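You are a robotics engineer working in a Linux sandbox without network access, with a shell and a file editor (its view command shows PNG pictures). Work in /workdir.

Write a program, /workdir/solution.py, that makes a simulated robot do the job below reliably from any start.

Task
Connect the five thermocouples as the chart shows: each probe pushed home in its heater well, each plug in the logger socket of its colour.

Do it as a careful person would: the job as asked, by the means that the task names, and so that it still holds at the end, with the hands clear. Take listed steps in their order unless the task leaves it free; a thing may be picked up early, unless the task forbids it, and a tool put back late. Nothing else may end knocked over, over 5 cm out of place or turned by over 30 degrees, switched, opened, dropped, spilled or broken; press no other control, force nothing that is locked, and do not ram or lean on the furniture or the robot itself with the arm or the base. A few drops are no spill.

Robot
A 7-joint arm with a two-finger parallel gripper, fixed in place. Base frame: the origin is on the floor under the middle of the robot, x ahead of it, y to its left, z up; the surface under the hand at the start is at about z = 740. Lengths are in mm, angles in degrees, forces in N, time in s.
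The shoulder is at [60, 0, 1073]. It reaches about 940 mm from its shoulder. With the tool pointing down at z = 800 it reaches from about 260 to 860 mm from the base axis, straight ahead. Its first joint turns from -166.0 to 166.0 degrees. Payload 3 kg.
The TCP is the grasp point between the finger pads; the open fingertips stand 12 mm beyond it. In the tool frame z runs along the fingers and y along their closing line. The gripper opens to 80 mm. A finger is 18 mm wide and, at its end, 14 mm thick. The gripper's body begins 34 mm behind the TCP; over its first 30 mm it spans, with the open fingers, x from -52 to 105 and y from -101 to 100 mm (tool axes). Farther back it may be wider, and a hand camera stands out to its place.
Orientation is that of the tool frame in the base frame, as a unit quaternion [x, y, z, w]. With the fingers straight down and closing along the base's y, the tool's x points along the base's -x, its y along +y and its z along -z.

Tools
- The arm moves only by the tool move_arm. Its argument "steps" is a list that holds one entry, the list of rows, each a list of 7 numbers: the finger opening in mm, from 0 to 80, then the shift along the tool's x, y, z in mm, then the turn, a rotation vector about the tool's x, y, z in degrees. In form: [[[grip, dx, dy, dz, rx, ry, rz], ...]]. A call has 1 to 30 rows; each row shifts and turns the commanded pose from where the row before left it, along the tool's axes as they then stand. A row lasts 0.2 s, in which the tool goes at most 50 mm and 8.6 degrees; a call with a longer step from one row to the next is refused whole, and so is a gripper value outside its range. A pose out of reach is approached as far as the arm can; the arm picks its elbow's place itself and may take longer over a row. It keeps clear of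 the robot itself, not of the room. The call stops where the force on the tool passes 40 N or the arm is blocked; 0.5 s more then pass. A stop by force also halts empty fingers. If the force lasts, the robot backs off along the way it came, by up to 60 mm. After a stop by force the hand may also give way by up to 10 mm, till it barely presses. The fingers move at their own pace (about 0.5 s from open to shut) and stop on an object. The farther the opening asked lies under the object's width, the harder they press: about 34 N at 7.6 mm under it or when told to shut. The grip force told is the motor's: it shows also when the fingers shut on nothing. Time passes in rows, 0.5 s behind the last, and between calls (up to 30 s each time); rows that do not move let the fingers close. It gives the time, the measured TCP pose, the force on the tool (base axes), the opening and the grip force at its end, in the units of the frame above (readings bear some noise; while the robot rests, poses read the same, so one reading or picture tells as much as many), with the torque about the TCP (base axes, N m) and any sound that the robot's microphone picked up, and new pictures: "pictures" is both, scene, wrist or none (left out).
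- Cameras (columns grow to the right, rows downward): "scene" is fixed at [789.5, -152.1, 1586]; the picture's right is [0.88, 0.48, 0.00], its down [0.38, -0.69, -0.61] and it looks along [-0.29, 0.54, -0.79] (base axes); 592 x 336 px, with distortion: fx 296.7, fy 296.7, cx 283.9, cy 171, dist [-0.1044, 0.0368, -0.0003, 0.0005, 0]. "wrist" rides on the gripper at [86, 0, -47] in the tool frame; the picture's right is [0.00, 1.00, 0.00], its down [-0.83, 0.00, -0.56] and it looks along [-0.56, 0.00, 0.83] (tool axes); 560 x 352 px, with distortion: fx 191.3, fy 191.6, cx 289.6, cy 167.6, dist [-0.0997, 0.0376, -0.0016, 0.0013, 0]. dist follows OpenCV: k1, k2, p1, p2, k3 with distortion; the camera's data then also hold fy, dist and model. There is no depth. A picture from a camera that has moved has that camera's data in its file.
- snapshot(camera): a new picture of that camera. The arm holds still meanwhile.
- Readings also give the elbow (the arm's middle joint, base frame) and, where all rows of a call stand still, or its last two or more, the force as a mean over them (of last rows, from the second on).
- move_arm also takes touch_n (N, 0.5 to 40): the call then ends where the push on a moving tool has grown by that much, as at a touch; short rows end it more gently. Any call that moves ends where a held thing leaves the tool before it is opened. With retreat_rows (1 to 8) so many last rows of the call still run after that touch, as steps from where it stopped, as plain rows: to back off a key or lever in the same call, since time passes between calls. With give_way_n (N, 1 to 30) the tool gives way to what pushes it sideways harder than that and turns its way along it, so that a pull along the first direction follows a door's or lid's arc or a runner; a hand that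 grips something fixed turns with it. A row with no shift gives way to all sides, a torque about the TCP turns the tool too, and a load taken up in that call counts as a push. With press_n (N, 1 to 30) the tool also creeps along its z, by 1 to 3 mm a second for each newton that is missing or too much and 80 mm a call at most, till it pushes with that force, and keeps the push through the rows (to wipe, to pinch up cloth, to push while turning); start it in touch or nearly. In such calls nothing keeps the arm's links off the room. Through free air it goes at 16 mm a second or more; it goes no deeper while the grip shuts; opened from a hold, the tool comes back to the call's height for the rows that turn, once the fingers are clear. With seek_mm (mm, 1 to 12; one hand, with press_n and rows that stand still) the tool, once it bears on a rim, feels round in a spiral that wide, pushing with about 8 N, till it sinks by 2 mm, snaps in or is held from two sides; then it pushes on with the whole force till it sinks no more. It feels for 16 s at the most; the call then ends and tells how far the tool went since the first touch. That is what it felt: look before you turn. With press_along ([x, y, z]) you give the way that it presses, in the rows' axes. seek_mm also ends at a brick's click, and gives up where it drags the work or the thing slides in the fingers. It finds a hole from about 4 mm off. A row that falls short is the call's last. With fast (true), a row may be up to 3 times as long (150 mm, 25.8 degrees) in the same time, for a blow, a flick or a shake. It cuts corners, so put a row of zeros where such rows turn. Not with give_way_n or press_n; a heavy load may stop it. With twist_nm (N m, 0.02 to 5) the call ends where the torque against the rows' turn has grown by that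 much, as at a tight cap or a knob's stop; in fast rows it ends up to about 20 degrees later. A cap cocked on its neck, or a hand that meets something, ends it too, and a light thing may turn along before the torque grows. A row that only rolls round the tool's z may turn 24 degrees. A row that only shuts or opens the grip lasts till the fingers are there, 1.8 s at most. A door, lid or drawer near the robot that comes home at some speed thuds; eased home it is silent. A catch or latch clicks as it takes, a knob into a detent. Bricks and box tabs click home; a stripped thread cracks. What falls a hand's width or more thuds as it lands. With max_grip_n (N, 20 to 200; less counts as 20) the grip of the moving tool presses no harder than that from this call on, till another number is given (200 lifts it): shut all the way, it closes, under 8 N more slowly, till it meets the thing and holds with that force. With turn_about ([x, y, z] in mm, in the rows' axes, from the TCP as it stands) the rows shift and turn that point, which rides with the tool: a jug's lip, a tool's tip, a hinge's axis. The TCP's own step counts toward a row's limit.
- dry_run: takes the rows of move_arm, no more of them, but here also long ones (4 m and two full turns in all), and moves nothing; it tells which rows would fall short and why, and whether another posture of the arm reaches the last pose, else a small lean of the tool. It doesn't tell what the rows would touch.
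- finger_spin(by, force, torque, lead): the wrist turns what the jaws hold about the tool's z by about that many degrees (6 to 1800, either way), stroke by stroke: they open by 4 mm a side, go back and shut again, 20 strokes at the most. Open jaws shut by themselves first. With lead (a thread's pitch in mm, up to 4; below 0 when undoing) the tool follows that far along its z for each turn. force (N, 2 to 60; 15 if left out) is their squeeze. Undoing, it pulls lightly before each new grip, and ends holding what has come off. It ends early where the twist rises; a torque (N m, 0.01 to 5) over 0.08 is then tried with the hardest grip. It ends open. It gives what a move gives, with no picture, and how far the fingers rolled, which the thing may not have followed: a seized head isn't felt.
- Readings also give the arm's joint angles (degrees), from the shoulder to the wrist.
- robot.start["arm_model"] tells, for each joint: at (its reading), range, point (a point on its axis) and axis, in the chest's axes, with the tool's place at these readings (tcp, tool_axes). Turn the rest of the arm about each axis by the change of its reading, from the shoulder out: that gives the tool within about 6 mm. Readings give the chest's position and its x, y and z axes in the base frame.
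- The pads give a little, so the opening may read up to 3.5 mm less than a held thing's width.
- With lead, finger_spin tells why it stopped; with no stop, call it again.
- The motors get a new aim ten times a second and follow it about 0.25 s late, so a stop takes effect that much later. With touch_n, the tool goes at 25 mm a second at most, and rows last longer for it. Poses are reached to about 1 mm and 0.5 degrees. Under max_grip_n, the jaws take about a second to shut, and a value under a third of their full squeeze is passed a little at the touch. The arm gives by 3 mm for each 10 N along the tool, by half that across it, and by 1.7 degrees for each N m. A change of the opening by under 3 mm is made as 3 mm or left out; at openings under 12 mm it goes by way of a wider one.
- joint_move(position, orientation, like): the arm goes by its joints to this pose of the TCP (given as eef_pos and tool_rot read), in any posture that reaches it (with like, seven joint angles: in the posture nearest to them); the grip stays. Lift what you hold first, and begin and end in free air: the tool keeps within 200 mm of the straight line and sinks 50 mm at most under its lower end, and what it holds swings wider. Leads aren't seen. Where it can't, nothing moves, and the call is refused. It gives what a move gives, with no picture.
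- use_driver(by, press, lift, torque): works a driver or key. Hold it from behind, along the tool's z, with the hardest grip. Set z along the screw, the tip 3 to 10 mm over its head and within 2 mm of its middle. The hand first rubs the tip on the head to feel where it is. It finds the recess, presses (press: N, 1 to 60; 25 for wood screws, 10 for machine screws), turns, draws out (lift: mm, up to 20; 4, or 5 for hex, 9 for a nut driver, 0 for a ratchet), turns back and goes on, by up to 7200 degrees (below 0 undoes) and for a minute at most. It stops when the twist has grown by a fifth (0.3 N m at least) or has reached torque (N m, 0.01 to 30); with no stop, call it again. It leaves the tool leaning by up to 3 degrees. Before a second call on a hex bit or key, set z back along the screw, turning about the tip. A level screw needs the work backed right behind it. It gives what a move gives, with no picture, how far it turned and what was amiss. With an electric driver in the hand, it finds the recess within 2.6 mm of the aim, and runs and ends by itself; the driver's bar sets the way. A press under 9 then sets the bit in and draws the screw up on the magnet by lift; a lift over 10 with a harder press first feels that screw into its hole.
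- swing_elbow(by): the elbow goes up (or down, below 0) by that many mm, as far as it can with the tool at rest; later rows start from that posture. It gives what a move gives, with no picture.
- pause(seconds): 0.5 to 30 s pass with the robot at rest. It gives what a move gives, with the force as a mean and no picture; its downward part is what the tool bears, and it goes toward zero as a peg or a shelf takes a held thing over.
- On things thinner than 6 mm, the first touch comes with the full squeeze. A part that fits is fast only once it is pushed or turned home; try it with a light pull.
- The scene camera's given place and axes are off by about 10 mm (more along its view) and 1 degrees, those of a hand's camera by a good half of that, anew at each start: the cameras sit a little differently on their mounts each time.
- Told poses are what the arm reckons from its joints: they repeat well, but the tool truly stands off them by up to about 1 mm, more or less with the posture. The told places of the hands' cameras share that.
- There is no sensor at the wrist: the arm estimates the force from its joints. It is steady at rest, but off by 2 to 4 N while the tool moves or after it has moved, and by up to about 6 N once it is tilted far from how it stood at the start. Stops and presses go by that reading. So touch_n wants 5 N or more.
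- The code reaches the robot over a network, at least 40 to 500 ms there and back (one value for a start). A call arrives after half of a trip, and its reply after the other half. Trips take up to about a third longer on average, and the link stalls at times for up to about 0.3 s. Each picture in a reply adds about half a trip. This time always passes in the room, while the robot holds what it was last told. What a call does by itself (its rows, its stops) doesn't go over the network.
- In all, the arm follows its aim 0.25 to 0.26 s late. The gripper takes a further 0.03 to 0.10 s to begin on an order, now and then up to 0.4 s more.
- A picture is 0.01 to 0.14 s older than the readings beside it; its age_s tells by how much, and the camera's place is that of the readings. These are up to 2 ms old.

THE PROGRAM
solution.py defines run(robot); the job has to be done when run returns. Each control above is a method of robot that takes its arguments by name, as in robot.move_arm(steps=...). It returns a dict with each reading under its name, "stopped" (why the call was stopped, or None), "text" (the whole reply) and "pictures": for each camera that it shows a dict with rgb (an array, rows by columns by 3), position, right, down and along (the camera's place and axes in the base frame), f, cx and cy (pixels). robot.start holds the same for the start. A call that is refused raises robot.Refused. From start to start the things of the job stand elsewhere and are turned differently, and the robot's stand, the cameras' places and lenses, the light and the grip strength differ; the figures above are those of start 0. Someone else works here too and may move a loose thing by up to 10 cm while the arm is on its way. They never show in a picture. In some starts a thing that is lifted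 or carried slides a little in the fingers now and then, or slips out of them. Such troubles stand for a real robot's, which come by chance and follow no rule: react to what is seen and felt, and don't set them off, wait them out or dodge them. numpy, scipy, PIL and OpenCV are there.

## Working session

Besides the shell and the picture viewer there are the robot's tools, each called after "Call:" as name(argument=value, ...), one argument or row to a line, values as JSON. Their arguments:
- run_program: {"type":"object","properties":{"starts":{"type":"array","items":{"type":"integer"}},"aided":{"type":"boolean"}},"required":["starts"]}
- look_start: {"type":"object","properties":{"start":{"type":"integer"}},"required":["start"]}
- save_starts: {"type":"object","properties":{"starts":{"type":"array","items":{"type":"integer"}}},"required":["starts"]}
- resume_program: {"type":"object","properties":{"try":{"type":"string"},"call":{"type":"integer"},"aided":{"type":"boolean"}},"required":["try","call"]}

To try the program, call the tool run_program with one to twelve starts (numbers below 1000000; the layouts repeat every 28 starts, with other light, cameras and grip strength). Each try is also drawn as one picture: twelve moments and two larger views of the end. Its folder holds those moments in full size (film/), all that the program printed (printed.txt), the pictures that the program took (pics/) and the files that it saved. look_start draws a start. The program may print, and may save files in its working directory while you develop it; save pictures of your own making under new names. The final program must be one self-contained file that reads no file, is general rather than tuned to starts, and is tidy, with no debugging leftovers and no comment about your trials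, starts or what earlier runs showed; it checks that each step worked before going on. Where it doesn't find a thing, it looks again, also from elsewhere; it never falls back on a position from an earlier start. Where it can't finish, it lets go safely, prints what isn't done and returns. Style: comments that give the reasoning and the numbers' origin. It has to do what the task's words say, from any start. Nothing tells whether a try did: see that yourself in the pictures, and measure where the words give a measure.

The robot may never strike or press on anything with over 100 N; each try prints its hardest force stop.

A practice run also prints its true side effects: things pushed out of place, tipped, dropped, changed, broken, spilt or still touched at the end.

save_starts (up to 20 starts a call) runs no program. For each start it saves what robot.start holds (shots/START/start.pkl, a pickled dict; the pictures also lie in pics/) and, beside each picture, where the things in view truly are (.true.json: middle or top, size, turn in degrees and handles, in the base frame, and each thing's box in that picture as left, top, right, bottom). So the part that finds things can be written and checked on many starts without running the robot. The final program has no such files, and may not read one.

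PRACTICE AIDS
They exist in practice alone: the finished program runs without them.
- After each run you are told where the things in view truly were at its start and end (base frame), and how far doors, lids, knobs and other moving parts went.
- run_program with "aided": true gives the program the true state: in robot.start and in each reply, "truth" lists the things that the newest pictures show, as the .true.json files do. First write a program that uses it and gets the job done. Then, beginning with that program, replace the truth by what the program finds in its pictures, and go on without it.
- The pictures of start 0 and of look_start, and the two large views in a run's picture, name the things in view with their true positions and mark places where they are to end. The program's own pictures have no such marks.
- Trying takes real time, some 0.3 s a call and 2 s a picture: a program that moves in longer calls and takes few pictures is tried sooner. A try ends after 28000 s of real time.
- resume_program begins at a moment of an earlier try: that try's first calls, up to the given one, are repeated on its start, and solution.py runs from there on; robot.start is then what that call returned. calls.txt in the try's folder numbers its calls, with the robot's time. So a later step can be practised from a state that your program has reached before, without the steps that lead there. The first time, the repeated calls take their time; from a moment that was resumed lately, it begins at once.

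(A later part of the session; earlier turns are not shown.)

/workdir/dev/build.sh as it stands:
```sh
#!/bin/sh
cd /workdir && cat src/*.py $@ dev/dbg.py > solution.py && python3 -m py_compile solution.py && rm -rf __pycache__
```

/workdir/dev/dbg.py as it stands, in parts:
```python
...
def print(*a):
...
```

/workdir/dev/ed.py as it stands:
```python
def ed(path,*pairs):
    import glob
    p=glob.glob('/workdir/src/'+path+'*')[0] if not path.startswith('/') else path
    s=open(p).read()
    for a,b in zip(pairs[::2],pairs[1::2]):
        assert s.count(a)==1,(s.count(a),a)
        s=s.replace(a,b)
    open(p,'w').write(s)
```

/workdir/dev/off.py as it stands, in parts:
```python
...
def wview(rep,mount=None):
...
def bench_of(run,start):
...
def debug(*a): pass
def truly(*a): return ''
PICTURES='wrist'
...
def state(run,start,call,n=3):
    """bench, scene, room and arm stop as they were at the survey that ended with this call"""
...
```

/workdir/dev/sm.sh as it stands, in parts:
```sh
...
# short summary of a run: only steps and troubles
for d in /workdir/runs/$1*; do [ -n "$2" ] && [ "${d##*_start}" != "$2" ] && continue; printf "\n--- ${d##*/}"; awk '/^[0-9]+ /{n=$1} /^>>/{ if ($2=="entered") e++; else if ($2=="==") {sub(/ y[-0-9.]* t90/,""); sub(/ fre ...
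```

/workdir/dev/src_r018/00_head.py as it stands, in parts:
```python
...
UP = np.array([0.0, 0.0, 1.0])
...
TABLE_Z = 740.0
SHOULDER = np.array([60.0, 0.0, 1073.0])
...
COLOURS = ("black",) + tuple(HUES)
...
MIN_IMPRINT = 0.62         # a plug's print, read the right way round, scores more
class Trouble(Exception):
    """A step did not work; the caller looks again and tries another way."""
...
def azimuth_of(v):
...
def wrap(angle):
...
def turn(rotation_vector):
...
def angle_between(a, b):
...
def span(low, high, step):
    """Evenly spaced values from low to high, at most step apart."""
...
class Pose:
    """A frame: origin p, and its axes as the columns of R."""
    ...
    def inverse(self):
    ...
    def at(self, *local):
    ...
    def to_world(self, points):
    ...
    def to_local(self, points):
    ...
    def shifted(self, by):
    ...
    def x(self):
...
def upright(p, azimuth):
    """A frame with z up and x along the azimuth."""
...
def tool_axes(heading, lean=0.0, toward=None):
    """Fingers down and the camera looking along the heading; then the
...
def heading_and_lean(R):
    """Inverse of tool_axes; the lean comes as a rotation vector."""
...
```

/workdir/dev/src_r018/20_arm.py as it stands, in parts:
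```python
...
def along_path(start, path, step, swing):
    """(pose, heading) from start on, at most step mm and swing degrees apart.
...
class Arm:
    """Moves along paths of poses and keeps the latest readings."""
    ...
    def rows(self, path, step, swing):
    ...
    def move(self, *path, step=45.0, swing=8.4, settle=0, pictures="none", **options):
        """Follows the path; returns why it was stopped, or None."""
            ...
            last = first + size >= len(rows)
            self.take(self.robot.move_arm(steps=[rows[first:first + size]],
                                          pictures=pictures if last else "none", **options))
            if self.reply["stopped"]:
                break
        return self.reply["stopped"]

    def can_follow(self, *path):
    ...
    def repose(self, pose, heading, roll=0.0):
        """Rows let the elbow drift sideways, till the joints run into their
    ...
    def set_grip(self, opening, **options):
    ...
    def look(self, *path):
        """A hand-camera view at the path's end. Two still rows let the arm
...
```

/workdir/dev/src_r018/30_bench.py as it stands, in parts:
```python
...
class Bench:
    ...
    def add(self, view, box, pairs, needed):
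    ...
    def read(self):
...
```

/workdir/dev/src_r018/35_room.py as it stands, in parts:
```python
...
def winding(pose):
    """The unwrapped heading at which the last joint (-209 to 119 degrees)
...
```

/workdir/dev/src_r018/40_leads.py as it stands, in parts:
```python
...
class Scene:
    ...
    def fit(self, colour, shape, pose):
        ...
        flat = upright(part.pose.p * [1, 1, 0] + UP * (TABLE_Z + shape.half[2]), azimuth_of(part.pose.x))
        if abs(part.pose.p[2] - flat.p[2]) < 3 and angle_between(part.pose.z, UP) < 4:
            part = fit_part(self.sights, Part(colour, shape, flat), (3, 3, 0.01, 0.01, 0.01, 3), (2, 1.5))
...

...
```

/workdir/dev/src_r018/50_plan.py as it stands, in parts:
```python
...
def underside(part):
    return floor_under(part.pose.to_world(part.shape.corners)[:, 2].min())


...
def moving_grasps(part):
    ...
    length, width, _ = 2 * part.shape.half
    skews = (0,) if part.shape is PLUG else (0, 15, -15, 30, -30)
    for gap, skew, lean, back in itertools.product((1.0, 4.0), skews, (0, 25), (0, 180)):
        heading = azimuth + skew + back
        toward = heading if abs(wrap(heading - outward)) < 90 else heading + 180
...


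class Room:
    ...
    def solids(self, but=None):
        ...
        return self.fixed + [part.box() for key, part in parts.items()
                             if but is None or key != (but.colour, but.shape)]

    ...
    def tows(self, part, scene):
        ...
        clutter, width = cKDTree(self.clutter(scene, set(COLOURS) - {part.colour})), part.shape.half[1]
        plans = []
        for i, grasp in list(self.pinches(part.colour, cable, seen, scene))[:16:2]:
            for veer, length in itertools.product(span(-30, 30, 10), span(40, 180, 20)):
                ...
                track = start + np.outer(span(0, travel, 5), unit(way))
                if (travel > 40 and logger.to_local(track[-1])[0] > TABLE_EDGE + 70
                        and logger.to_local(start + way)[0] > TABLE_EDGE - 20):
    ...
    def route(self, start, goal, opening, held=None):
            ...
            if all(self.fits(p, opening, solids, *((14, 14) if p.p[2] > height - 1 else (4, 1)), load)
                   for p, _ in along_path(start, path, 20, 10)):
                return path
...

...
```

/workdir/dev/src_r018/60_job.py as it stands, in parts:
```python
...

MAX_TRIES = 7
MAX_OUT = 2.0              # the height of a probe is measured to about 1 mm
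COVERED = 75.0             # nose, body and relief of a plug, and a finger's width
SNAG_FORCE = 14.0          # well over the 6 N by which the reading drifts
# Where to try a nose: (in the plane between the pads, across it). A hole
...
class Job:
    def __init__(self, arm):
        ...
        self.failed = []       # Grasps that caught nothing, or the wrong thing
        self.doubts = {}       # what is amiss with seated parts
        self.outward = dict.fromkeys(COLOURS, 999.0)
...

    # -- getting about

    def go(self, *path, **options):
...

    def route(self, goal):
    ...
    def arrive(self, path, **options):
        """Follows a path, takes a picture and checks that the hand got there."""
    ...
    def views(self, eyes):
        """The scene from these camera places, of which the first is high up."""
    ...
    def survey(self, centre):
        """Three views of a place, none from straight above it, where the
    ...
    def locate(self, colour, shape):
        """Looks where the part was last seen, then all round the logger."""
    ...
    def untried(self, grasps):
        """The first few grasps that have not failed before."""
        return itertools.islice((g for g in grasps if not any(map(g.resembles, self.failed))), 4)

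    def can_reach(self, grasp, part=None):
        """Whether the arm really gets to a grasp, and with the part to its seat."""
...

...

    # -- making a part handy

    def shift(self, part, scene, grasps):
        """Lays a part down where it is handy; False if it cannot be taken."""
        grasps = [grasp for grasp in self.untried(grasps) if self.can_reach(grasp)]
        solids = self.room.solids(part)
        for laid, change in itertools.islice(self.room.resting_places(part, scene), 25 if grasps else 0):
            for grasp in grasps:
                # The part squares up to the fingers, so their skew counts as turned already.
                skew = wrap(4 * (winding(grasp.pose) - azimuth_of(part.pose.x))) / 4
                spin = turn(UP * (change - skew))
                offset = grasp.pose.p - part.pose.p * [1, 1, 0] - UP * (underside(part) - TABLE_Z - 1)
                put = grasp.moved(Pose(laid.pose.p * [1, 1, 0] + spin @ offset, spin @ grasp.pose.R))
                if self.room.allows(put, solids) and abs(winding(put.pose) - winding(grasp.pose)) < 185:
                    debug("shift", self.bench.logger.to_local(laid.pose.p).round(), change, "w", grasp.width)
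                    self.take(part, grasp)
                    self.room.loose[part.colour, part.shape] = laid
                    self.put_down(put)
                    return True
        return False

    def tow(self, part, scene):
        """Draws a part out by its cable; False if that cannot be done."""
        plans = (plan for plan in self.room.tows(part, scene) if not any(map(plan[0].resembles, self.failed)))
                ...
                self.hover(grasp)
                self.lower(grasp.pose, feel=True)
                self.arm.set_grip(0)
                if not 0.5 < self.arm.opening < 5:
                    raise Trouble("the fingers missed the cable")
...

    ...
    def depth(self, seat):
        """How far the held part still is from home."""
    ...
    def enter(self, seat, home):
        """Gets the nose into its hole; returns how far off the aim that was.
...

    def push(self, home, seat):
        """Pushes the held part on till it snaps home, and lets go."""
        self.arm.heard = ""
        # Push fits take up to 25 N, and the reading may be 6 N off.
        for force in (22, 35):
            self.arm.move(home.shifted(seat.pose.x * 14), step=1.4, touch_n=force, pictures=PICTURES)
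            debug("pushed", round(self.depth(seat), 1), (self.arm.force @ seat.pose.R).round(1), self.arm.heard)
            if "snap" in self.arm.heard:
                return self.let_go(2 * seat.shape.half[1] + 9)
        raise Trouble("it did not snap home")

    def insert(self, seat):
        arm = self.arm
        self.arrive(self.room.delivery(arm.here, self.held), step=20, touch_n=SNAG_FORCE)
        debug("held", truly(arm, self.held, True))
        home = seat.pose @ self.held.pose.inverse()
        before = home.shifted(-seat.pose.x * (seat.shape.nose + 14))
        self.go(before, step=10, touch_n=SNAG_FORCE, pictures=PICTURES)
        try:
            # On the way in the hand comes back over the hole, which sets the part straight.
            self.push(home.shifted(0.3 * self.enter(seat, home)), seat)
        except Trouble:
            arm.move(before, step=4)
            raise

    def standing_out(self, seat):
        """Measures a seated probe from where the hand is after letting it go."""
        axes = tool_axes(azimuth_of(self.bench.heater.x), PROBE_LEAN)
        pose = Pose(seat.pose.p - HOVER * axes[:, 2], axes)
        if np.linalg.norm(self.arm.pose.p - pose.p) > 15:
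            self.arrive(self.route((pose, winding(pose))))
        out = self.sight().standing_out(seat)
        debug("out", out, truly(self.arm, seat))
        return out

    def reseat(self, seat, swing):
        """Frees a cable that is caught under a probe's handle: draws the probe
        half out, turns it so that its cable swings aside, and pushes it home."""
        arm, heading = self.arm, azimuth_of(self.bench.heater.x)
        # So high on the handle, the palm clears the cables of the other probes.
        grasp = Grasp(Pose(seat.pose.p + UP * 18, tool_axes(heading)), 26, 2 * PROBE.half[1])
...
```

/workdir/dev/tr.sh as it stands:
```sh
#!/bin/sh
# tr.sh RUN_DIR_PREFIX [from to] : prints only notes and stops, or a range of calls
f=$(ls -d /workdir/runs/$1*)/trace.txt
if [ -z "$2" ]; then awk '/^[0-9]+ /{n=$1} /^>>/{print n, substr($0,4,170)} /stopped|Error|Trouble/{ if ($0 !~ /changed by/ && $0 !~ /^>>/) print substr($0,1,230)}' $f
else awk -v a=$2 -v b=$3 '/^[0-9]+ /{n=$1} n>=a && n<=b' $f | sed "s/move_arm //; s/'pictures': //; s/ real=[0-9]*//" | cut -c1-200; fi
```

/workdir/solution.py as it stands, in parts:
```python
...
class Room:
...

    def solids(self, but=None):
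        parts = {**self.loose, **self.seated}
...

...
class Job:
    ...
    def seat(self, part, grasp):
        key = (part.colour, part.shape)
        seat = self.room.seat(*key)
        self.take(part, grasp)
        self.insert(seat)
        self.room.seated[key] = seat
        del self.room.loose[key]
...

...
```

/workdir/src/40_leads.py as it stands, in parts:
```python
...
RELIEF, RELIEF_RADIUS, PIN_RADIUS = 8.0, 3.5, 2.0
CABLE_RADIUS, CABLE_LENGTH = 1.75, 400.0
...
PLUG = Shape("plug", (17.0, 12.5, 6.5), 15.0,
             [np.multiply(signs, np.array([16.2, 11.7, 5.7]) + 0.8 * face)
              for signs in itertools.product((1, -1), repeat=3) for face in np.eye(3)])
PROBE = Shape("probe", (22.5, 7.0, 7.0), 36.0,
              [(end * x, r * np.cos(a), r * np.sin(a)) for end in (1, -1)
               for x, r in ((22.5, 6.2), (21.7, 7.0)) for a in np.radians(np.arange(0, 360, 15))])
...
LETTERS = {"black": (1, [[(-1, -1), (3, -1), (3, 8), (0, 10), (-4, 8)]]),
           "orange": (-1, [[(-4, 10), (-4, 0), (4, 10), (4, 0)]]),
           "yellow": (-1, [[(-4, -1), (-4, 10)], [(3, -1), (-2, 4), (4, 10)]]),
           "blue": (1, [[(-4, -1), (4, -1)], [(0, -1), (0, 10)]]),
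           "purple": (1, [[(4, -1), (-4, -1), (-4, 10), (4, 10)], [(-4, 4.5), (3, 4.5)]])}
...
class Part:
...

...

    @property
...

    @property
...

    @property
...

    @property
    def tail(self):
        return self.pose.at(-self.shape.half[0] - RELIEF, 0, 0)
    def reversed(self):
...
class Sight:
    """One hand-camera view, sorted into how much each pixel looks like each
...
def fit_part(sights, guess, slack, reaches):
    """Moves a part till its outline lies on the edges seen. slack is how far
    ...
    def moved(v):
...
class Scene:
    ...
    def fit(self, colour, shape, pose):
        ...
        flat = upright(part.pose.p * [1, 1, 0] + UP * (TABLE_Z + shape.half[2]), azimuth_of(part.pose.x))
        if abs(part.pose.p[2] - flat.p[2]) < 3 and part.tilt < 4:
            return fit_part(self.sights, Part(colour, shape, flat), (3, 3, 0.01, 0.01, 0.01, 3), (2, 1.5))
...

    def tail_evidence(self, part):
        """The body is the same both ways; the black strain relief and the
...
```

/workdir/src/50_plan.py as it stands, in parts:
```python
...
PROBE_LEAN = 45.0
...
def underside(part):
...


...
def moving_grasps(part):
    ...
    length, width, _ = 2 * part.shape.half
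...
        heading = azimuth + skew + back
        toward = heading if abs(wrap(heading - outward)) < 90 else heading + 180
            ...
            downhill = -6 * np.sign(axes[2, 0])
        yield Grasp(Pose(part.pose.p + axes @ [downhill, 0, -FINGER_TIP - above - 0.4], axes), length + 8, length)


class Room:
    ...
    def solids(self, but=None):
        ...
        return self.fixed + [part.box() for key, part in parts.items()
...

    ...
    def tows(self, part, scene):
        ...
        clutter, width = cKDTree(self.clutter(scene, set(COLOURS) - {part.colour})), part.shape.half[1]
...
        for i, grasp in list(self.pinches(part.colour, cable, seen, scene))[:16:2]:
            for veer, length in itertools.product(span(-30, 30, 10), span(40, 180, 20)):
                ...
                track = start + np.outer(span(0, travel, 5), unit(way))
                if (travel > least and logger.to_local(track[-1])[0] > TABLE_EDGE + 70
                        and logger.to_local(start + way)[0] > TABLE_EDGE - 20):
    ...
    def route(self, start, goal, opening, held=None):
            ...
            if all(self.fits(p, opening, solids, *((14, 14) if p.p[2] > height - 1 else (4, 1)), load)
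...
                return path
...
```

```bash
cd /workdir/dev && python3 - <<'E'
from ed import ed
ed('50','''    return floor_under(part.pose.to_world(part.shape.corners)[:, 2].min())
''','''    return floor_under(part.pose.p[2] - np.abs(part.pose.R[2, 1:]) @ part.shape.half[1:])
''',
'''    skews = (0,) if part.shape is PLUG else (0, 15, -15, 30, -30)
    for gap, skew, lean, back in itertools.product((1.0, 4.0), skews, (0, 25), (0, 180)):
''','''    skews = (0, 15, -15) if part.shape is PLUG else (0, 15, -15, 30, -30)
    for gap, skew, lean, back in itertools.product((1.0, 4.0), skews, (0, 25, 38), (0, 180)):
''',
'''                if (travel > 40 and logger''','''                if (travel > least and logger''',
'''        plans = []
        for i, grasp''','''        least, plans = max(40, part.free + 20) if part.covered else 40, []
        for i, grasp''',
'''                   for p, _ in along_path(start, path, 20, 10)):''','''                   for p, _ in list(along_path(start, path, 20, 10))[1:]):''',
'''                             if but is None or key != (but.colour, but.shape)]''','''                             if but is None or key != but.key]''')
ed('40','''    @property
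    def tail(self):''','''    @property
    def key(self):
        return self.colour, self.shape

    @property
    def covered(self):
        """A cable across a plug would ride along on it; off a probe's tip it slides."""
        return self.shape is PLUG and self.free < PLUG.nose + 2 * PLUG.half[0]

    @property
    def tilt(self):
        return angle_between(self.pose.z, UP)

    @property
    def tail(self):''',
'''< 3 and angle_between(part.pose.z, UP) < 4:''','''< 3 and part.tilt < 4:''')
E
python3 t15.py | cut -c1-230
cat > t20.py <<'E'
from off import *
np.set_printoptions(suppress=True)
for a in sys.argv[1:]:
    run,st,call,h=map(int,a.split(':'))
    L,b,sc,room,here,p=state(run,st,call); s=Sight(wview(L[h][2],b.mount),b)
    for S,slack in (([],0),([s],(6,6,.3,.01,.3,10)),([s],(6,6,3,.01,10,5)),([s]+sc.sights,(6,6,3,.01,15,10))):
        q=fit_part(S,p,slack,(9,6,3,2)) if S else p
        mid=q.pose.at((q.shape.nose-RELIEF)/2,0,0)
        t=min([t for t in L[call][2]['truth'] if q.shape.name in t['name']],key=lambda t:np.linalg.norm(t['centre']-mid))
        print(a,len(S),'m %.2f'%q.match,'pitch %.0f'%np.degrees(np.arcsin(q.pose.x[2])),'err',(t['centre']-mid).round(1),'yaw %.0f'%(wrap(2*(azimuth_of(q.pose.x)-90-t['yaw']))/2),'tilt',t['tilt'])
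E
./tr.sh 018_start3 | sed -n '/^244/,+6p'; python3 t20.py 18:4:214:219 18:4:224:229 18:3:244:249
```

```text
0 10 black(17,191,24):[(34, 20), (34, 20)] purple(135,-192,-38):[(34, 20), (34, 20)]
1 10 purple(106,-204,-5):[(34, 20), (34, 20)]
2 10 black(64,181,-1):[(34, 20), (34, 20)] purple(146,-188,-12):[]
3 10 yellow(93,-316,14):[(34, 32)] black(-10,166,6):[(25, 38), (25, 25)] blue(184,255,-27):[(25, 38), (25, 38)] purple(44,-187,-19):[(34, 20), (34, 20)]
4 10 yellow(126,-327,38):[(25, 25), (25, 25)] black(154,191,-7):[(34, 2), (34, 2)]
5 10 black(114,176,12):[(34, 20), (34, 20)]
6 10 black(0,188,16):[(34, 20), (34, 20)] purple(52,-180,11):[(34, 20), (34, 20)] orange(157,214,-17):[(34, 20), (34, 10)]
7 10 black(79,184,-8):[(34, 20), (34, 32)]
8 10 blue(232,245,35):[] purple(151,-213,6):[(34, 20), (34, 20)]
9 10 black(-25,123,34):[(34, 20), (34, 20)] purple(54,-196,-21):[(34, 20), (34, 20)]
10 10 black(33,185,11):[(34, 20), (34, 20)] purple(28,-199,-18):[(34, 20), (34, 20)]
11 10 black(0,186,33):[(34, 20), (34, 20)] purple(84,-182,-19):[(34, 20), (34, 20)] orange(158,209,-10):[(34, 10)]
12 10 black(13,172,7):[(34, 20), (34, 20)] purple(131,-216,20):[(34, 20), (34, 10)] orange(124,211,-9):[(34, 20), (34, 10)]
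13 10 black(107,203,-10):[(34, 10)] purple(32,-174,1):[(34, 20), (34, 20)]
14 10 black(121,182,16):[(34, 20), (34, 20)] purple(122,-218,-32):[(25, 0), (25, 0)]
15 10 purple(116,-193,25):[] orange(138,222,21):[]
16 10 yellow(201,-223,-3):[] purple(42,-174,-14):[(34, 20), (34, 20)] orange(211,280,-5):[(25, 25), (25, 25)]
17 10 black(82,183,-5):[(34, 20), (34, 20)] purple(116,-199,-15):[(34, 2), (34, 2)]
18 10 blue(229,232,33):[(25, 25), (25, 25)] purple(82,-183,12):[(34, 20), (34, 20)]
19 10 purple(23,-193,-9):[(34, 20), (34, 20)]
20 10 black(-13,191,10):[(25, 38), (25, 38)] purple(58,-188,14):[(34, 20), (34, 20)] orange(133,196,-4):[(34, 20), (34, 20)]
21 10 black(0,229,21):[(25, 0), (25, 0)] purple(-41,-139,-27):[(25, 38), (25, 25)]
22 10 black(48,180,-1):[(34, 20), (34, 32)]
23 10 purple(71,-195,11):[(34, 20), (34, 20)]
24 10 black(-11,191,8):[(25, 38), (25, 25)]
25 10 black(91,215,-4):[(34, 20), (34, 20)] purple(91,-184,16):[(34, 20), (34, 20)]
26 10 black(38,184,-1):[(34, 20), (34, 32)] purple(97,-175,-14):[(34, 20), (34, 20)]
27 10 yellow(58,-312,35):[(25, 25), (25, 25)] black(55,194,-20):[(34, 20), (34, 10)] purple(79,-203,23):[(34, 2), (34, 2)] orange(170,250,-21):[(25, 25), (25, 25)]
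244 == orange probe [-41. 115.  27.] 1 0.76 free 200.0 T[-2  1 11] y-39.0 t128
246 shift [-100.  140.    7.] 0.0 w 14.0
247 hover 0.64 [-0.8 -1.  -0. ] -13.0
247 orange probe: it is no longer where it was seen
252 == orange probe [-41. 115.  26.] 4 0.75 free 200.0 T[-2  0 11] y-39.0 t128
253 tow [-82. 114.  18.] [-60.  -2.   0.]
263 == orange probe [-93. 117.   7.] 15 0.91 free 200.0 T[0 0 0] y-30.0 t90
18:4:214:219 0 m 0.90 pitch -4 err [ 2.4  0.7 -3.2] yaw 7 tilt 78
18:4:214:219 1 m 0.71 pitch -4 err [-1.4  1.8 -3.4] yaw -0 tilt 78
18:4:214:219 1 m 0.83 pitch -14 err [ 1.4 -1.2  0.4] yaw 3 tilt 78
18:4:214:219 4 m 0.88 pitch -13 err [ 1.1 -0.6  0.3] yaw 3 tilt 78
18:4:224:229 0 m 0.90 pitch -13 err [ 1.  -0.3 -0. ] yaw 2 tilt 78
18:4:224:229 1 m 0.82 pitch -13 err [ 1.3 -1.2  0.3] yaw 3 tilt 78
18:4:224:229 1 m 0.82 pitch -14 err [ 1.7 -1.5  1. ] yaw 3 tilt 78
18:4:224:229 4 m 0.88 pitch -13 err [ 1.  -0.7  0.3] yaw 3 tilt 78
18:3:244:249 0 m 0.89 pitch 32 err [-0.5  1.3  1.1] yaw -5 tilt 128
18:3:244:249 1 m 0.87 pitch 32 err [-0.8  2.1  1.2] yaw -8 tilt 128
18:3:244:249 1 m 0.89 pitch 40 err [ 3.1  3.  -2.9] yaw -4 tilt 128
18:3:244:249 4 m 0.89 pitch 41 err [ 1.   2.9 -1.4] yaw -5 tilt 128
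```

```bash
cd /workdir/dev && python3 - <<'E'
from ed import ed
ed('50','''    skews = (0, 15, -15) if part.shape is PLUG else (0, 15, -15, 30, -30)
    for gap, skew, lean, back in itertools.product((1.0, 4.0), skews, (0, 25, 38), (0, 180)):
        heading = azimuth + skew + back
        toward = heading if abs(wrap(heading - outward)) < 90 else heading + 180
        yield Grasp(fingertips_at(part.pose.p, tool_axes(heading, lean, toward), underside(part) + gap),
                    width + 10 + abs(skew) / 2.2, width)
''','''
    def across(skews, leans):
        for gap, skew, lean, back in itertools.product((1.0, 4.0), skews, leans, (0, 180)):
            heading = azimuth + skew + back
            toward = heading if abs(wrap(heading - outward)) < 90 else heading + 180
            yield Grasp(fingertips_at(part.pose.p, tool_axes(heading, lean, toward), underside(part) + gap),
                        width + 10 + abs(skew) / 2.2, width)

    yield from across((0,) if part.shape is PLUG else (0, 15, -15, 30, -30), (0, 25))
''','''axes), length + 8, length)
''','''axes), length + 8, length)
    yield from across((0, 15, -15), (10, 30, 38))
''')
ed('20','''            self.take(self.robot.move_arm(steps=[rows[first:first + size]],
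                                          pictures=pictures if last else "none", **options))
''','''            try:
                self.take(self.robot.move_arm(steps=[rows[first:first + size]],
                                              pictures=pictures if last else "none", **options))
            except self.robot.Refused as refusal:
                return f"refused: {refusal}"
''')
s=open('/workdir/src/60_job.py').read()
def rep(a,b,new):
    global s
    i=s.index(a); j=s.index(b,i) if b else len(s)
    s=s[:i]+new+s[j:]
rep('MAX_TRIES = 7','SNAG_FORCE','''MAX_STEPS, MAX_ROUNDS = 6, 3
MAX_OUT = 2.0              # how far a part stands out is measured to about 1 mm
''')
rep('        self.doubts = {}','    # -- getting about','''        self.unsure = set()    # parts that are in their seats, but maybe not home

''')
rep('    def can_reach','    # -- making a part handy','''    def can_reach(self, grasp, part=None, put=None):
        """Whether the arm really gets to a grasp, and with the part to its
        seat or to the Grasp that puts it down."""
        room, lifted = self.room, grasp.raised(HOVER)
        try:
            path = self.route(lifted) + [grasp.pose, lifted]
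            if put is not None:
                path += room.route(lifted, put.raised(HOVER), grasp.width, as_held(part, grasp.pose)) + [put.pose]
            elif part is not None:
                held = as_held(part, grasp.pose)
                path += room.delivery(lifted, held) + [room.seat(*part.key).pose @ held.pose.inverse()]
        except Trouble:
            return False
        return self.arm.can_follow(*path)

    def hover(self, grasp):
        arm, pose = self.arm, grasp.pose
        path = self.route(grasp.raised(HOVER))
        # Fingers that point away from the robot bend the wrist back to its
        # limit, unless the forearm is rolled over first.
        away = wrap(azimuth_of(pose.z) - azimuth_of(pose.p - SHOULDER))
        if angle_between(pose.z, -UP) > 40 and abs(away) < 45 and np.linalg.norm(pose.p - SHOULDER) < 830:
            high, heading = grasp.raised(TABLE_Z + 230 - pose.p[2])
            if arm.repose(high, heading, 135 if heading < azimuth_of(pose.p - SHOULDER) else -135):
                path = [grasp.raised(HOVER)]
        arm.grip = grasp.opening
        self.arrive(path)

    def lower(self, pose, feel=False):
        """Down to a pose, the last of the way gently; False if something is in
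        the way. To feel for the table it aims 5 mm lower: the arm gives 3 mm
        before it senses 10 N."""
        stopped = self.arm.move(pose.shifted(UP * 18), step=12)
        if not stopped:
            stopped = self.arm.move(pose.shifted(-UP * 5 * feel), step=2.5, touch_n=9)
        down = self.arm.pose.p[2] < pose.p[2] + 4.5
        if stopped:
            self.arm.move(self.arm.pose.shifted(UP * 0.6))
        return down

    def take(self, part, grasp):
        """Picks a part up and lifts it."""
        arm = self.arm
        self.failed.append(grasp)
        self.hover(grasp)
        # It may have been moved since the survey, so it is measured afresh.
        now = fit_part([self.sight()], part, (6, 6, 0.3, 0.01, 10 if part.tilt > 1 else 0.3, 10), (9, 6, 3, 2))
        shift = now.pose.p - part.pose.p
        skew = wrap(azimuth_of(now.pose.x) - azimuth_of(part.pose.x))
        debug("hover", round(now.match, 2), shift.round(1), round(skew, 1))
        pose = upright(now.pose.p * [1, 1, 0], skew) @ grasp.pose.shifted(-part.pose.p * [1, 1, 0])
        if (now.match < 0.4 or np.linalg.norm(shift) > 6 or abs(skew) > 12
                or not self.room.fits(pose, grasp.opening, self.room.fixed, 1, -1)):
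            raise Trouble("it is not where it was seen")
        self.close(grasp.moved(pose), now)
        self.go(arm.pose.shifted(UP * HOVER), step=12, settle=2, pictures=PICTURES)
        self.check_grip()
        self.failed.pop()
        debug("held", truly(arm, self.held, True))

    def close(self, grasp, part):
        """From above a grasp, down and onto the part."""
        if not self.lower(grasp.pose):
            raise Trouble("the fingers did not get all the way down")
        self.arm.set_grip(0, pictures=PICTURES)
        self.taken = grasp.moved(self.arm.pose)
        self.check_grip()
        self.held = as_held(part, self.arm.pose)

    def check_grip(self):
        # The pads give by up to 3.5 mm.
        if not -4 < self.arm.opening - self.taken.width < 1.5:
            raise Trouble(f"the fingers are {self.arm.opening:.1f} mm apart")

    def put_down(self, grasp):
        self.arrive(self.route(grasp.raised(30)), step=20, touch_n=SNAG_FORCE)
        self.lower(grasp.pose)
        self.let_go(grasp.opening)

    def let_go(self, opening):
        self.held = None
        self.arm.set_grip(opening)
        self.arm.move(self.arm.pose.shifted(-self.arm.pose.z * HOVER), step=12, settle=2, pictures=PICTURES)

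    def recover(self):
        """Empties the hand, if possible where it took its load, and raises it."""
        arm = self.arm
        if self.held is not None and arm.opening > 1:
            heading, lean = heading_and_lean(self.taken.pose.R)
            # The full lean of a probe grasp may need a posture that the arm has left since.
            axes = turn(lean * (0.6 if np.linalg.norm(lean) > 40 else 1)) @ tool_axes(heading)
            try:
                return self.put_down(self.taken.moved(Pose(self.taken.pose.p + UP, axes)))
            except Trouble as trouble:
                print("while laying it back:", trouble)
            below = [arm.pose.shifted(-UP * drop) for drop in span(0, max(arm.pose.p[2] - TABLE_Z - 16, 5), 5)]
            arm.move(*itertools.takewhile(lambda pose: self.room.fits(pose, arm.opening, self.room.solids(self.held)),
                                          below), touch_n=9)
        self.let_go(min(arm.opening + 12, 80) if arm.grip == 0 else arm.grip)

''')
rep('''        """The first few grasps that''','    def can_reach','''        """The first few grasps that have not failed before."""
        return itertools.islice((g for g in grasps if not any(map(g.resembles, self.failed))), 10)

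''')
rep('    def shift(','    def tow(','''    def shift(self, part, scene, grasps):
        """Lays a part down where it is handy; False if it cannot be taken."""
        grasps = list(itertools.islice(filter(self.can_reach, self.untried(grasps)), 4))
        solids = self.room.solids(part)
        for laid, change in itertools.islice(self.room.resting_places(part, scene), 25 if grasps else 0):
            for grasp in grasps:
                # The part squares up to the fingers, so their skew counts as turned already.
                skew = wrap(4 * (winding(grasp.pose) - azimuth_of(part.pose.x))) / 4
                spin = turn(UP * (change - skew))
                offset = grasp.pose.p - part.pose.p * [1, 1, 0] - UP * (underside(part) - TABLE_Z - 1)
                put = grasp.moved(Pose(laid.pose.p * [1, 1, 0] + spin @ offset, spin @ grasp.pose.R))
                if (self.room.allows(put, solids) and abs(winding(put.pose) - winding(grasp.pose)) < 185
                        and self.can_reach(grasp, part, put)):
                    debug("shift", self.bench.logger.to_local(laid.pose.p).round(), change, "w", grasp.width)
                    self.take(part, grasp)
                    self.put_down(put)
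                    self.room.loose[part.key] = laid
                    return True
        return False

''')
s=s.replace('''                self.lower(grasp.pose, feel=True)
                self.arm.set_grip(0)
''','''                if self.lower(grasp.pose, feel=True):
                    self.arm.set_grip(0)
''').replace('self.room.loose[part.colour, part.shape] = laid','self.room.loose[part.key] = laid')
rep('    def push(',None,'''    def push(self, home, seat):
        """Pushes the held part on till it snaps home, and lets go."""
        # Push fits take up to 25 N, and the reading may be 6 N off.
        for force in (22, 35):
            if "snap" not in self.arm.heard:
                self.arm.move(home.shifted(seat.pose.x * 14), step=1.4, touch_n=force, pictures=PICTURES)
                debug("pushed", round(self.depth(seat), 1), (self.arm.force @ seat.pose.R).round(1), self.arm.heard)
        if "snap" in self.arm.heard:
            self.unsure.discard(seat.key)
        elif self.depth(seat) < 5:
            self.unsure.add(seat.key)
        else:
            raise Trouble("it does not go in")
        self.room.seated[seat.key] = seat
        self.room.loose.pop(seat.key, None)
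        self.let_go(2 * seat.shape.half[1] + 9)

    def insert(self, seat):
        home = seat.pose @ self.held.pose.inverse()
        before = home.shifted(-seat.pose.x * (seat.shape.nose + 14))
        self.go(before, step=10, touch_n=SNAG_FORCE, pictures=PICTURES)
        self.arm.heard = ""
        try:
            # On the way in the hand comes back over the hole, which sets the part straight.
            self.push(home.shifted(0.3 * self.enter(seat, home)), seat)
        except Trouble:
            self.arm.move(before, step=4)
            raise

    def seat(self, part, grasp):
        seat = self.room.seat(*part.key)
        self.take(part, grasp)
        self.arrive(self.room.delivery(self.arm.here, self.held), step=20, touch_n=SNAG_FORCE)
        debug("held", truly(self.arm, self.held, True))
        self.insert(seat)
        self.settle(seat)

    def standing_out(self, seat):
        """How far a part stands out of its seat, seen from where the hand is
        after letting it go; None if it is not there."""
        if seat.shape is PLUG:
            pose = Pose(seat.pose.p + UP * (HOVER + 8), tool_axes(azimuth_of(seat.pose.x)))
        else:
            axes = tool_axes(azimuth_of(self.bench.heater.x), PROBE_LEAN)
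            pose = Pose(seat.pose.p - HOVER * axes[:, 2], axes)
        for aside in (0, 25, -25):
            stop = pose.shifted(aside * pose.y + abs(aside) * UP)
            if np.linalg.norm(self.arm.pose.p - stop.p) > 22:
                self.arrive(self.route((stop, winding(stop))))
            sight = self.sight()
            out = sight.probe_out(seat) if seat.shape is PROBE else Scene([sight], self.bench).plug_out(seat)
            debug("out", out and round(out, 1), truly(self.arm, seat))
            if out is not None:
                return out
        return None

    def reseat(self, seat, swing):
        """Draws a part back and pushes it home again. A probe is turned
        meanwhile, so that a cable caught under its handle swings aside."""
        arm, plug = self.arm, seat.shape is PLUG
        heading = azimuth_of((self.bench.logger if plug else self.bench.heater).x)
        # So high on a handle, the palm clears the cables of the other probes.
        grasp = Grasp(Pose(seat.pose.p + UP * (7 if plug else 18), tool_axes(heading)),
                      2 * seat.shape.half[1] + 11, 2 * seat.shape.half[1])
        self.hover(grasp)
        self.close(grasp, seat)
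        turned = Pose(arm.pose.p, tool_axes(heading + swing))
        # The arm gives up to 8 mm before the push fit does.
        self.go(arm.pose.shifted(-seat.pose.x * 20), step=2, pictures=PICTURES)
        if plug:
            return self.insert(seat)
        arm.move((turned.shifted(UP * 20), heading + swing), swing=6, twist_nm=1.0, settle=2, pictures=PICTURES)
        arm.heard = ""
        self.push(Pose(turned.p, arm.pose.R), seat)

    def settle(self, seat):
        """Makes sure that a part is home: it also snaps in on top of a cable,
        and then stands out by 3 mm."""
        for swing in (100, -100, -100, None):
            out = self.standing_out(seat)
            if out is None:
                del self.room.seated[seat.key]
                self.unsure.discard(seat.key)
                raise Trouble("it is not in its seat")
            if out < MAX_OUT and seat.key not in self.unsure:
                return
            self.unsure.add(seat.key)
            if swing:
                self.reseat(seat, swing)

    # -- the order of work

    def take_stock(self):
        """The colours in the order of plugging: on each side from the logger
        outward, so that each cable is laid on top of those before it."""
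        logger, outward = self.bench.logger, dict.fromkeys(COLOURS, 999.0)
        for side in (-1, 1):
            self.survey(logger.at(60, side * 280, 0))
        for (colour, shape), part in self.room.loose.items():
            if shape is PLUG:
                # Both the plug and the stretch of cable behind it count; to the left is above 0.
                leg = logger.to_local(part.pose.p - np.outer(span(0, CABLE_LENGTH / 2, 10), part.pose.x))
                distances = np.linalg.norm(leg - [-90, 0, 0], axis=1)
                outward[colour] = np.copysign(distances[0] + distances.min(), leg[0, 1]) / 2
        debug("outward", {k: round(v) for k, v in outward.items()})

        def urgency(colour):
            # Between the sides: a cable to an outer well passes the inner ones, so its probe should come later.
            beyond = sum(other / outward[colour] > 1 for other in outward.values())
            return beyond, abs(self.bench.well_of[colour] - 2)

        return sorted(COLOURS, key=urgency, reverse=True)

    def advance(self, key, steps):
        """One step with a part: seats it, or else makes it handy."""
        part, scene = self.locate(*key)
        debug("==", part.colour, part.shape.name, self.bench.logger.to_local(part.pose.p).round(), round(wrap(azimuth_of(part.pose.x) - azimuth_of(self.bench.logger.x))), round(part.match, 2), "free", part.free, truly(self.arm, part))
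        # A tilt is seen only roughly, so at first such a part is laid flat.
        if (not part.covered and part.tilt < 7 + 5 * steps
                and (part.shape is PROBE or scene.imprint(part) > MIN_IMPRINT)):
            for grasp in self.untried(self.room.grasps(working_grasps, part, scene)):
                if self.can_reach(grasp, part):
                    return self.seat(part, grasp)
        if not ((not part.covered and self.shift(part, scene, self.room.grasps(moving_grasps, part, scene)))
                or self.tow(part, scene) or self.shift(part, scene, self.room.grasps(moving_grasps, part))):
            raise Trouble("there is no way to take it")

    def attempt(self, key, action, *arguments):
        try:
            action(*arguments)
        except Trouble as trouble:
            print(f"{key[0]} {key[1].name}: {trouble}")
            self.recover()

    def connect(self, keys):
        for key in keys:
            for steps in range(MAX_STEPS):
                if key in self.room.seated or (steps > 1 and key not in self.room.loose):
                    break
                self.attempt(key, self.advance, key, steps)

    def inspect(self):
        """Looks everything over from above, as later work may have pulled on
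        a lead; returns the seated parts that need a closer look."""
        logger = self.bench.logger
        front = self.views([logger.at(*eye) for eye in ((-130, 0, 310), (-110, 60, 230), (-110, -60, 230))])
        back = self.views([logger.at(*eye) for eye in ((0, -60, 270), (0, 60, 270))])
        amiss = []
        for key, seat in self.room.seated.items():
            outs = [front.plug_out(seat)] if seat.shape is PLUG else [s.probe_out(seat) for s in back.sights]
            debug("inspect", key[0], key[1].name, outs)
            if key in self.unsure or not any(out is not None and out < MAX_OUT for out in outs):
                amiss.append(seat)
        return amiss

    def undone(self):
        return [key for key in itertools.product(COLOURS, (PLUG, PROBE))
                if key not in self.room.seated or key in self.unsure]

    def work(self):
        """All plugs go first, as a connected lead hangs across the sockets
        beside its own. The probes go in reverse, so no two cables get linked."""
        plugs = [(colour, PLUG) for colour in self.take_stock()]
        for _ in range(MAX_ROUNDS):
            self.failed.clear()
            self.connect(plugs + plugs)
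            self.connect([(colour, PROBE) for colour, shape in reversed(self.room.seated) if shape is PLUG])
            for seat in self.inspect():
                self.attempt(seat.key, self.settle, seat)
            if not self.undone():
                break
        self.views([self.bench.logger.at(-150, 0, 330)])


def run(robot):
    try:
        job = Job(Arm(robot))
    except Trouble as trouble:
        return print("Nothing is connected:", trouble)
    try:
        job.work()
    except Trouble as trouble:
        print("Giving up:", trouble)
        job.recover()
    undone = [f"{colour} {shape.name}" for colour, shape in job.undone()]
    print("Not home: " + ", ".join(undone) if undone else "All five thermocouples are connected.")
''')
open('/workdir/src/60_job.py','w').write(s)
ed('40','def standing_out(self, seat):','def probe_out(self, seat):','''    def tail_evidence''','''    def plug_out(self, seat):
        """How far a plug stands out of its socket, or None if it is not there.
        The strokes of LETTERS lie a millimetre behind the real print."""
        score, out = self.prints(seat, 8)
        return float(out + 1) if score > 0.45 else None

    def tail_evidence''')
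E
cat > t21.py <<'E'
from off import *
for d in sorted(glob.glob('/workdir/runs/018_*')+glob.glob('/workdir/runs/014_*')):
    run=int(d.split('/')[-1][:3]); st=d.split('start')[1]; L,b=bench_of(run,st); room=Room(b); o=[]
    for l in open(d+'/trace.txt'):
        if l[0].isdigit(): c=int(l.split()[0])
        if l.startswith('>> =='): w=l.split(); k=(w[2],PLUG if w[3]=='plug' else PROBE)
        if l.startswith('>> pushed') and 'snap' in l and k[1] is PLUG:
            o.append('%s %.2f,%.1f'%(k[0][:3],*Scene([Sight(wview(L[c+2][2],b.mount),b)],b).prints(room.seat(*k),8)))
    print(run,st,*o)
E
python3 t21.py
```

```text
14 0 pur 0.76,-0.5 ora 0.64,-1.0 yel 0.71,-0.5 blu 0.74,-0.5
14 1 bla 0.91,-0.5 ora 0.86,-1.5 yel 0.80,-1.0 blu 0.92,-1.5 pur 0.82,-1.5
14 10 ora 0.81,-1.0 yel 0.84,-1.0 blu 0.77,-1.0 bla 0.87,-0.5 pur 0.85,-1.0
14 11 yel 0.72,-1.0 blu 0.77,-0.5 bla 0.87,-0.5
14 2 ora 0.72,-1.0 yel 0.82,-1.0 blu 0.74,-1.0
14 3 bla 0.87,-1.0 ora 0.61,-1.0 pur 0.77,-1.0 yel 0.69,-1.5 blu 0.73,-1.0
14 4 pur 0.88,-1.5 yel 0.68,-1.0 ora 0.66,-1.5 blu 0.80,-0.5
14 5 pur 0.78,-0.5 ora 0.66,-1.0 yel 0.73,-1.0 blu 0.76,-0.5 bla 0.87,-0.5
14 6 yel 0.78,-1.0 blu 0.95,-1.5 ora 0.71,-1.5
14 7 blu 0.81,-0.5 yel 0.74,-1.0 pur 0.78,-1.0 bla 0.90,-1.0
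14 8 bla 0.94,-1.0 pur 0.84,-1.0 blu 0.95,-1.5 yel 0.72,-1.0
14 9 yel 0.85,-2.0 ora 0.83,-1.0 blu 0.76,-1.0
18 0 bla 0.86,-1.0 pur 0.78,-0.5 ora 0.63,-1.0 blu 0.72,-0.5 yel 0.73,-1.0
18 1 bla 0.90,-0.5 pur 0.85,-0.5 ora 0.88,-1.5 blu 0.82,-0.5 yel 0.80,-1.0
18 2 bla 0.87,-1.0 pur 0.82,-0.5 ora 0.70,-1.0 blu 0.80,-0.5 yel 0.83,-2.0
18 3 bla 0.87,-1.0 pur 0.77,-1.0 ora 0.66,-0.5 blu 0.94,-1.0 yel 0.76,-1.0
18 4 bla 0.88,-1.0 pur 0.92,-1.5 ora 0.66,-1.5 blu 0.79,-0.5 yel 0.71,-1.0
18 6 bla 0.91,-1.0 pur 0.80,-1.0 ora 0.81,-1.5 blu 0.95,-1.0 yel 0.74,-1.5
18 7 bla 0.90,-1.0 pur 0.83,-1.0 ora 0.68,-1.0 blu 0.80,-0.5 yel 0.77,-1.0
18 8 bla 0.94,-0.5 blu 0.80,-0.5 pur 0.81,-1.0 yel 0.81,-1.0 ora 0.80,0.0
```

```bash
cd /workdir/dev && python3 - <<'E'
from off import *
L,b=bench_of(18,8); room=Room(b); seat=room.seat('orange',PLUG); mid=seat.pose.at(3.5,0,0); last=None
for i in range(355,len(L)):
    T=[t for t in L[i][2].get('truth') or [] if 'plug' in t['name'] and np.linalg.norm(t['centre']-mid)<15]
    if T:
        t=T[0]; s=(((t['centre']-mid)@seat.pose.R).round(1).tolist(),t['yaw'],t['tilt'])
        if s!=last: print(i,s); last=s
E
./tr.sh 018_start8 349 362 | cut -c1-140; rm -f ../v/a.png; python3 mp.py 18 2 1.4 8:362 8:663
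```

```text
359 ([-8.2, -0.8, -0.0], -45.0, 89)
360 ([-2.5, -0.9, -0.0], -44.0, 90)
362 ([-1.8, -1.6, -0.0], -43.0, 89)
392 ([-2.5, -2.3, -0.0], -43.0, 89)
454 ([-3.2, -1.6, -0.0], -44.0, 90)
466 ([-3.9, -0.8, -0.0], -45.0, 89)
469 ([-3.2, -1.6, -0.0], -45.0, 89)
349 n=6 {'wrist'} t=892.0 p=[320.4, 321.3, 942.2] F=[1.2, -0.8, 1.0] w=79.7 q=[44, -10, 6, 152, 1, 38, 4]  
>> == orange plug [-119.  -81.    6.] -27 0.89 free 200.0 T[-1 -1 -1] y-72.0 t90
350 dry every row is in reach
351 n=10 {'both'} t=897.9 p=[372.8, 302.9, 808.6] F=[-0.2, 1.1, 0.9] w=38.9 q=[39, 14, 4, 148, -3, 17, 27]  
>> hover 0.85 [-0.5 -0.1  0.1] 0.0
352 n=3 {} t=899.5 p=[373.1, 304.1, 768.7] F=[0.8, -0.1, 1.2] w=38.9 q=[41, 21, 1, 147, -2, 11, 27]  
353 n=7 {'touch_n': 9} t=901.6 p=[373.5, 303.1, 754.1] F=[-0.3, 1.2, 0.8] w=38.9 q=[42, 24, 0, 146, -2, 8, 27]  
354 n=1 {'both'} t=902.6 p=[373.3, 303.1, 754.1] F=[-0.6, 1.0, 0.7] w=24.1 q=[42, 24, 0, 146, -2, 8, 28]  
355 n=7 {'both'} t=904.9 p=[373.4, 303.2, 808.8] F=[-1.2, 1.4, -1.5] w=24.1 q=[41, 14, 1, 149, -2, 16, 27]  
>> held T[-1  0  0] y-72.0 t90
356 n=9 {'both', 'touch_n': 14.0} t=910.2 p=[430.9, 342.2, 783.9] F=[-0.5, 0.6, -0.4] w=24.1 q=[35, 25, 6, 135, -7, 19, 2]  
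>> held T[-1  0  0] y-45.0 t90
357 n=1 {'both', 'touch_n': 14.0} t=911.3 p=[434.5, 345.6, 782.8] F=[-1.0, 0.3, 0.8] w=24.1 q=[35, 25, 5, 134, -7, 19, 2]  
358 n=2 {'touch_n': 9} t=912.6 p=[440.7, 351.8, 783.1] F=[-1.4, -1.2, -0.1] w=24.1 q=[35, 26, 5, 132, -7, 20, 2]  
359 n=10 {'touch_n': 8} t=915.3 p=[450.5, 360.7, 783.9] F=[-3.5, -5.3, 2.2] w=24.1 q=[36, 28, 5, 129, -7, 23, 3]  
>> entered 0 0 7.6 [-6.2 -1.2  2.2]
360 n=16 {'both', 'touch_n': 22} t=918.1 p=[454.8, 365.1, 783.8] F=[-0.7, -3.1, 1.3] w=24.1 q=[36, 28, 5, 128, -7, 23, 2]  stopped in row 10
>> pushed 1.2 [-2.7 -1.7  1.3] 
361 n=11 {'both', 'touch_n': 35} t=920.9 p=[455.3, 365.4, 783.7] F=[-2.5, -3.8, 1.0] w=24.1 q=[35, 28, 6, 128, -7, 23, 2] snap stopped in ro
>> pushed 0.6 [-4.5 -0.9  1. ] snap
362 n=1 {} t=922.6 p=[455.3, 365.4, 783.6] F=[-1.6, 0.1, 0.4] w=34.0 q=[35, 28, 6, 128, -7, 22, 2]  
```

View /workdir/v/a.png

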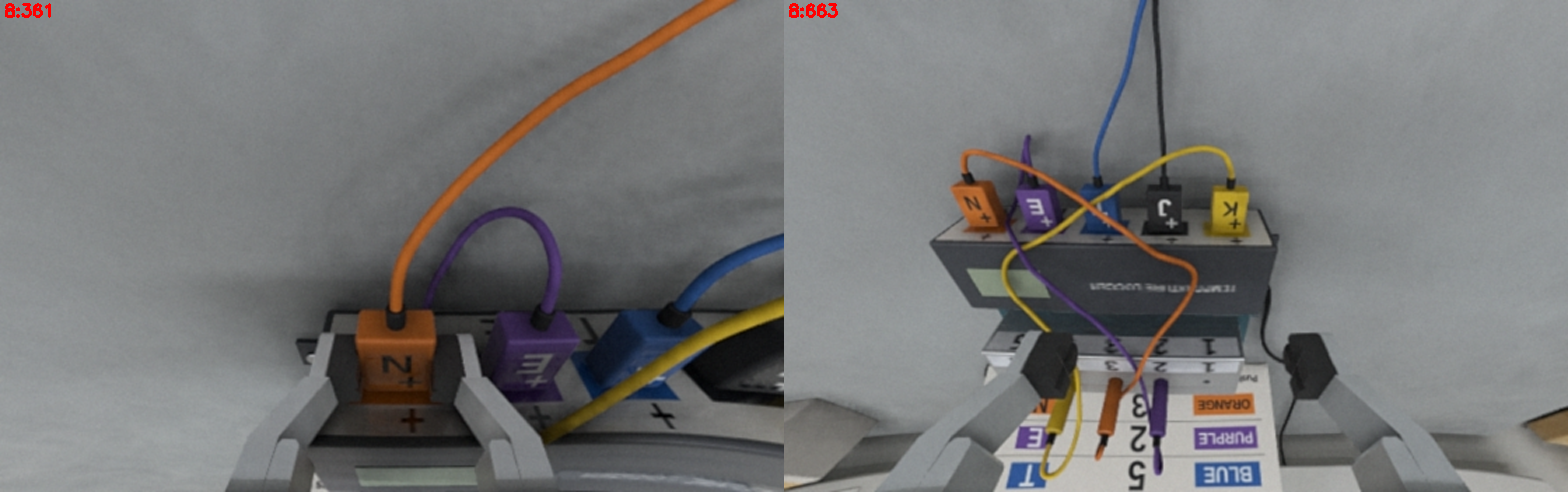

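```bash
cd /workdir/dev && python3 - <<'E'
from ed import ed
ed('60','''MAX_OUT = 2.0              # how far a part stands out is measured to about 1 mm
''','''MAX_OUT = {PLUG: 1.25, PROBE: 2.0}     # twice the error of measuring how far a part stands out
''','''out < MAX_OUT and''','''out < MAX_OUT[seat.shape] and''','''out < MAX_OUT for''','''out < MAX_OUT[seat.shape] for''',
'''        # A tilt is seen only roughly''','''        seat = self.room.seat(*key)
        if np.linalg.norm(part.pose.p - seat.pose.p) < 10:      # a cable only hid it
            return self.room.note_seated(seat)
        # A tilt is seen only roughly''',
'''        self.room.seated[seat.key] = seat
        self.room.loose.pop(seat.key, None)
''','''        self.room.note_seated(seat)
''')
ed('50','''    def solids(self''','''    def note_seated(self, seat):
        self.seated[seat.key] = seat
        self.loose.pop(seat.key, None)

    def solids(self''')
E
./build.sh && python3 -m pyflakes ../solution.py 2>/dev/null | head; sed -i 's/\$2!="outward")/$2!="outward" \&\& $2!="inspect")/' sm.sh; df -h /workdir | tail -1
```

```text
/dev/vda        252G  6.2G   76G   8% /
```

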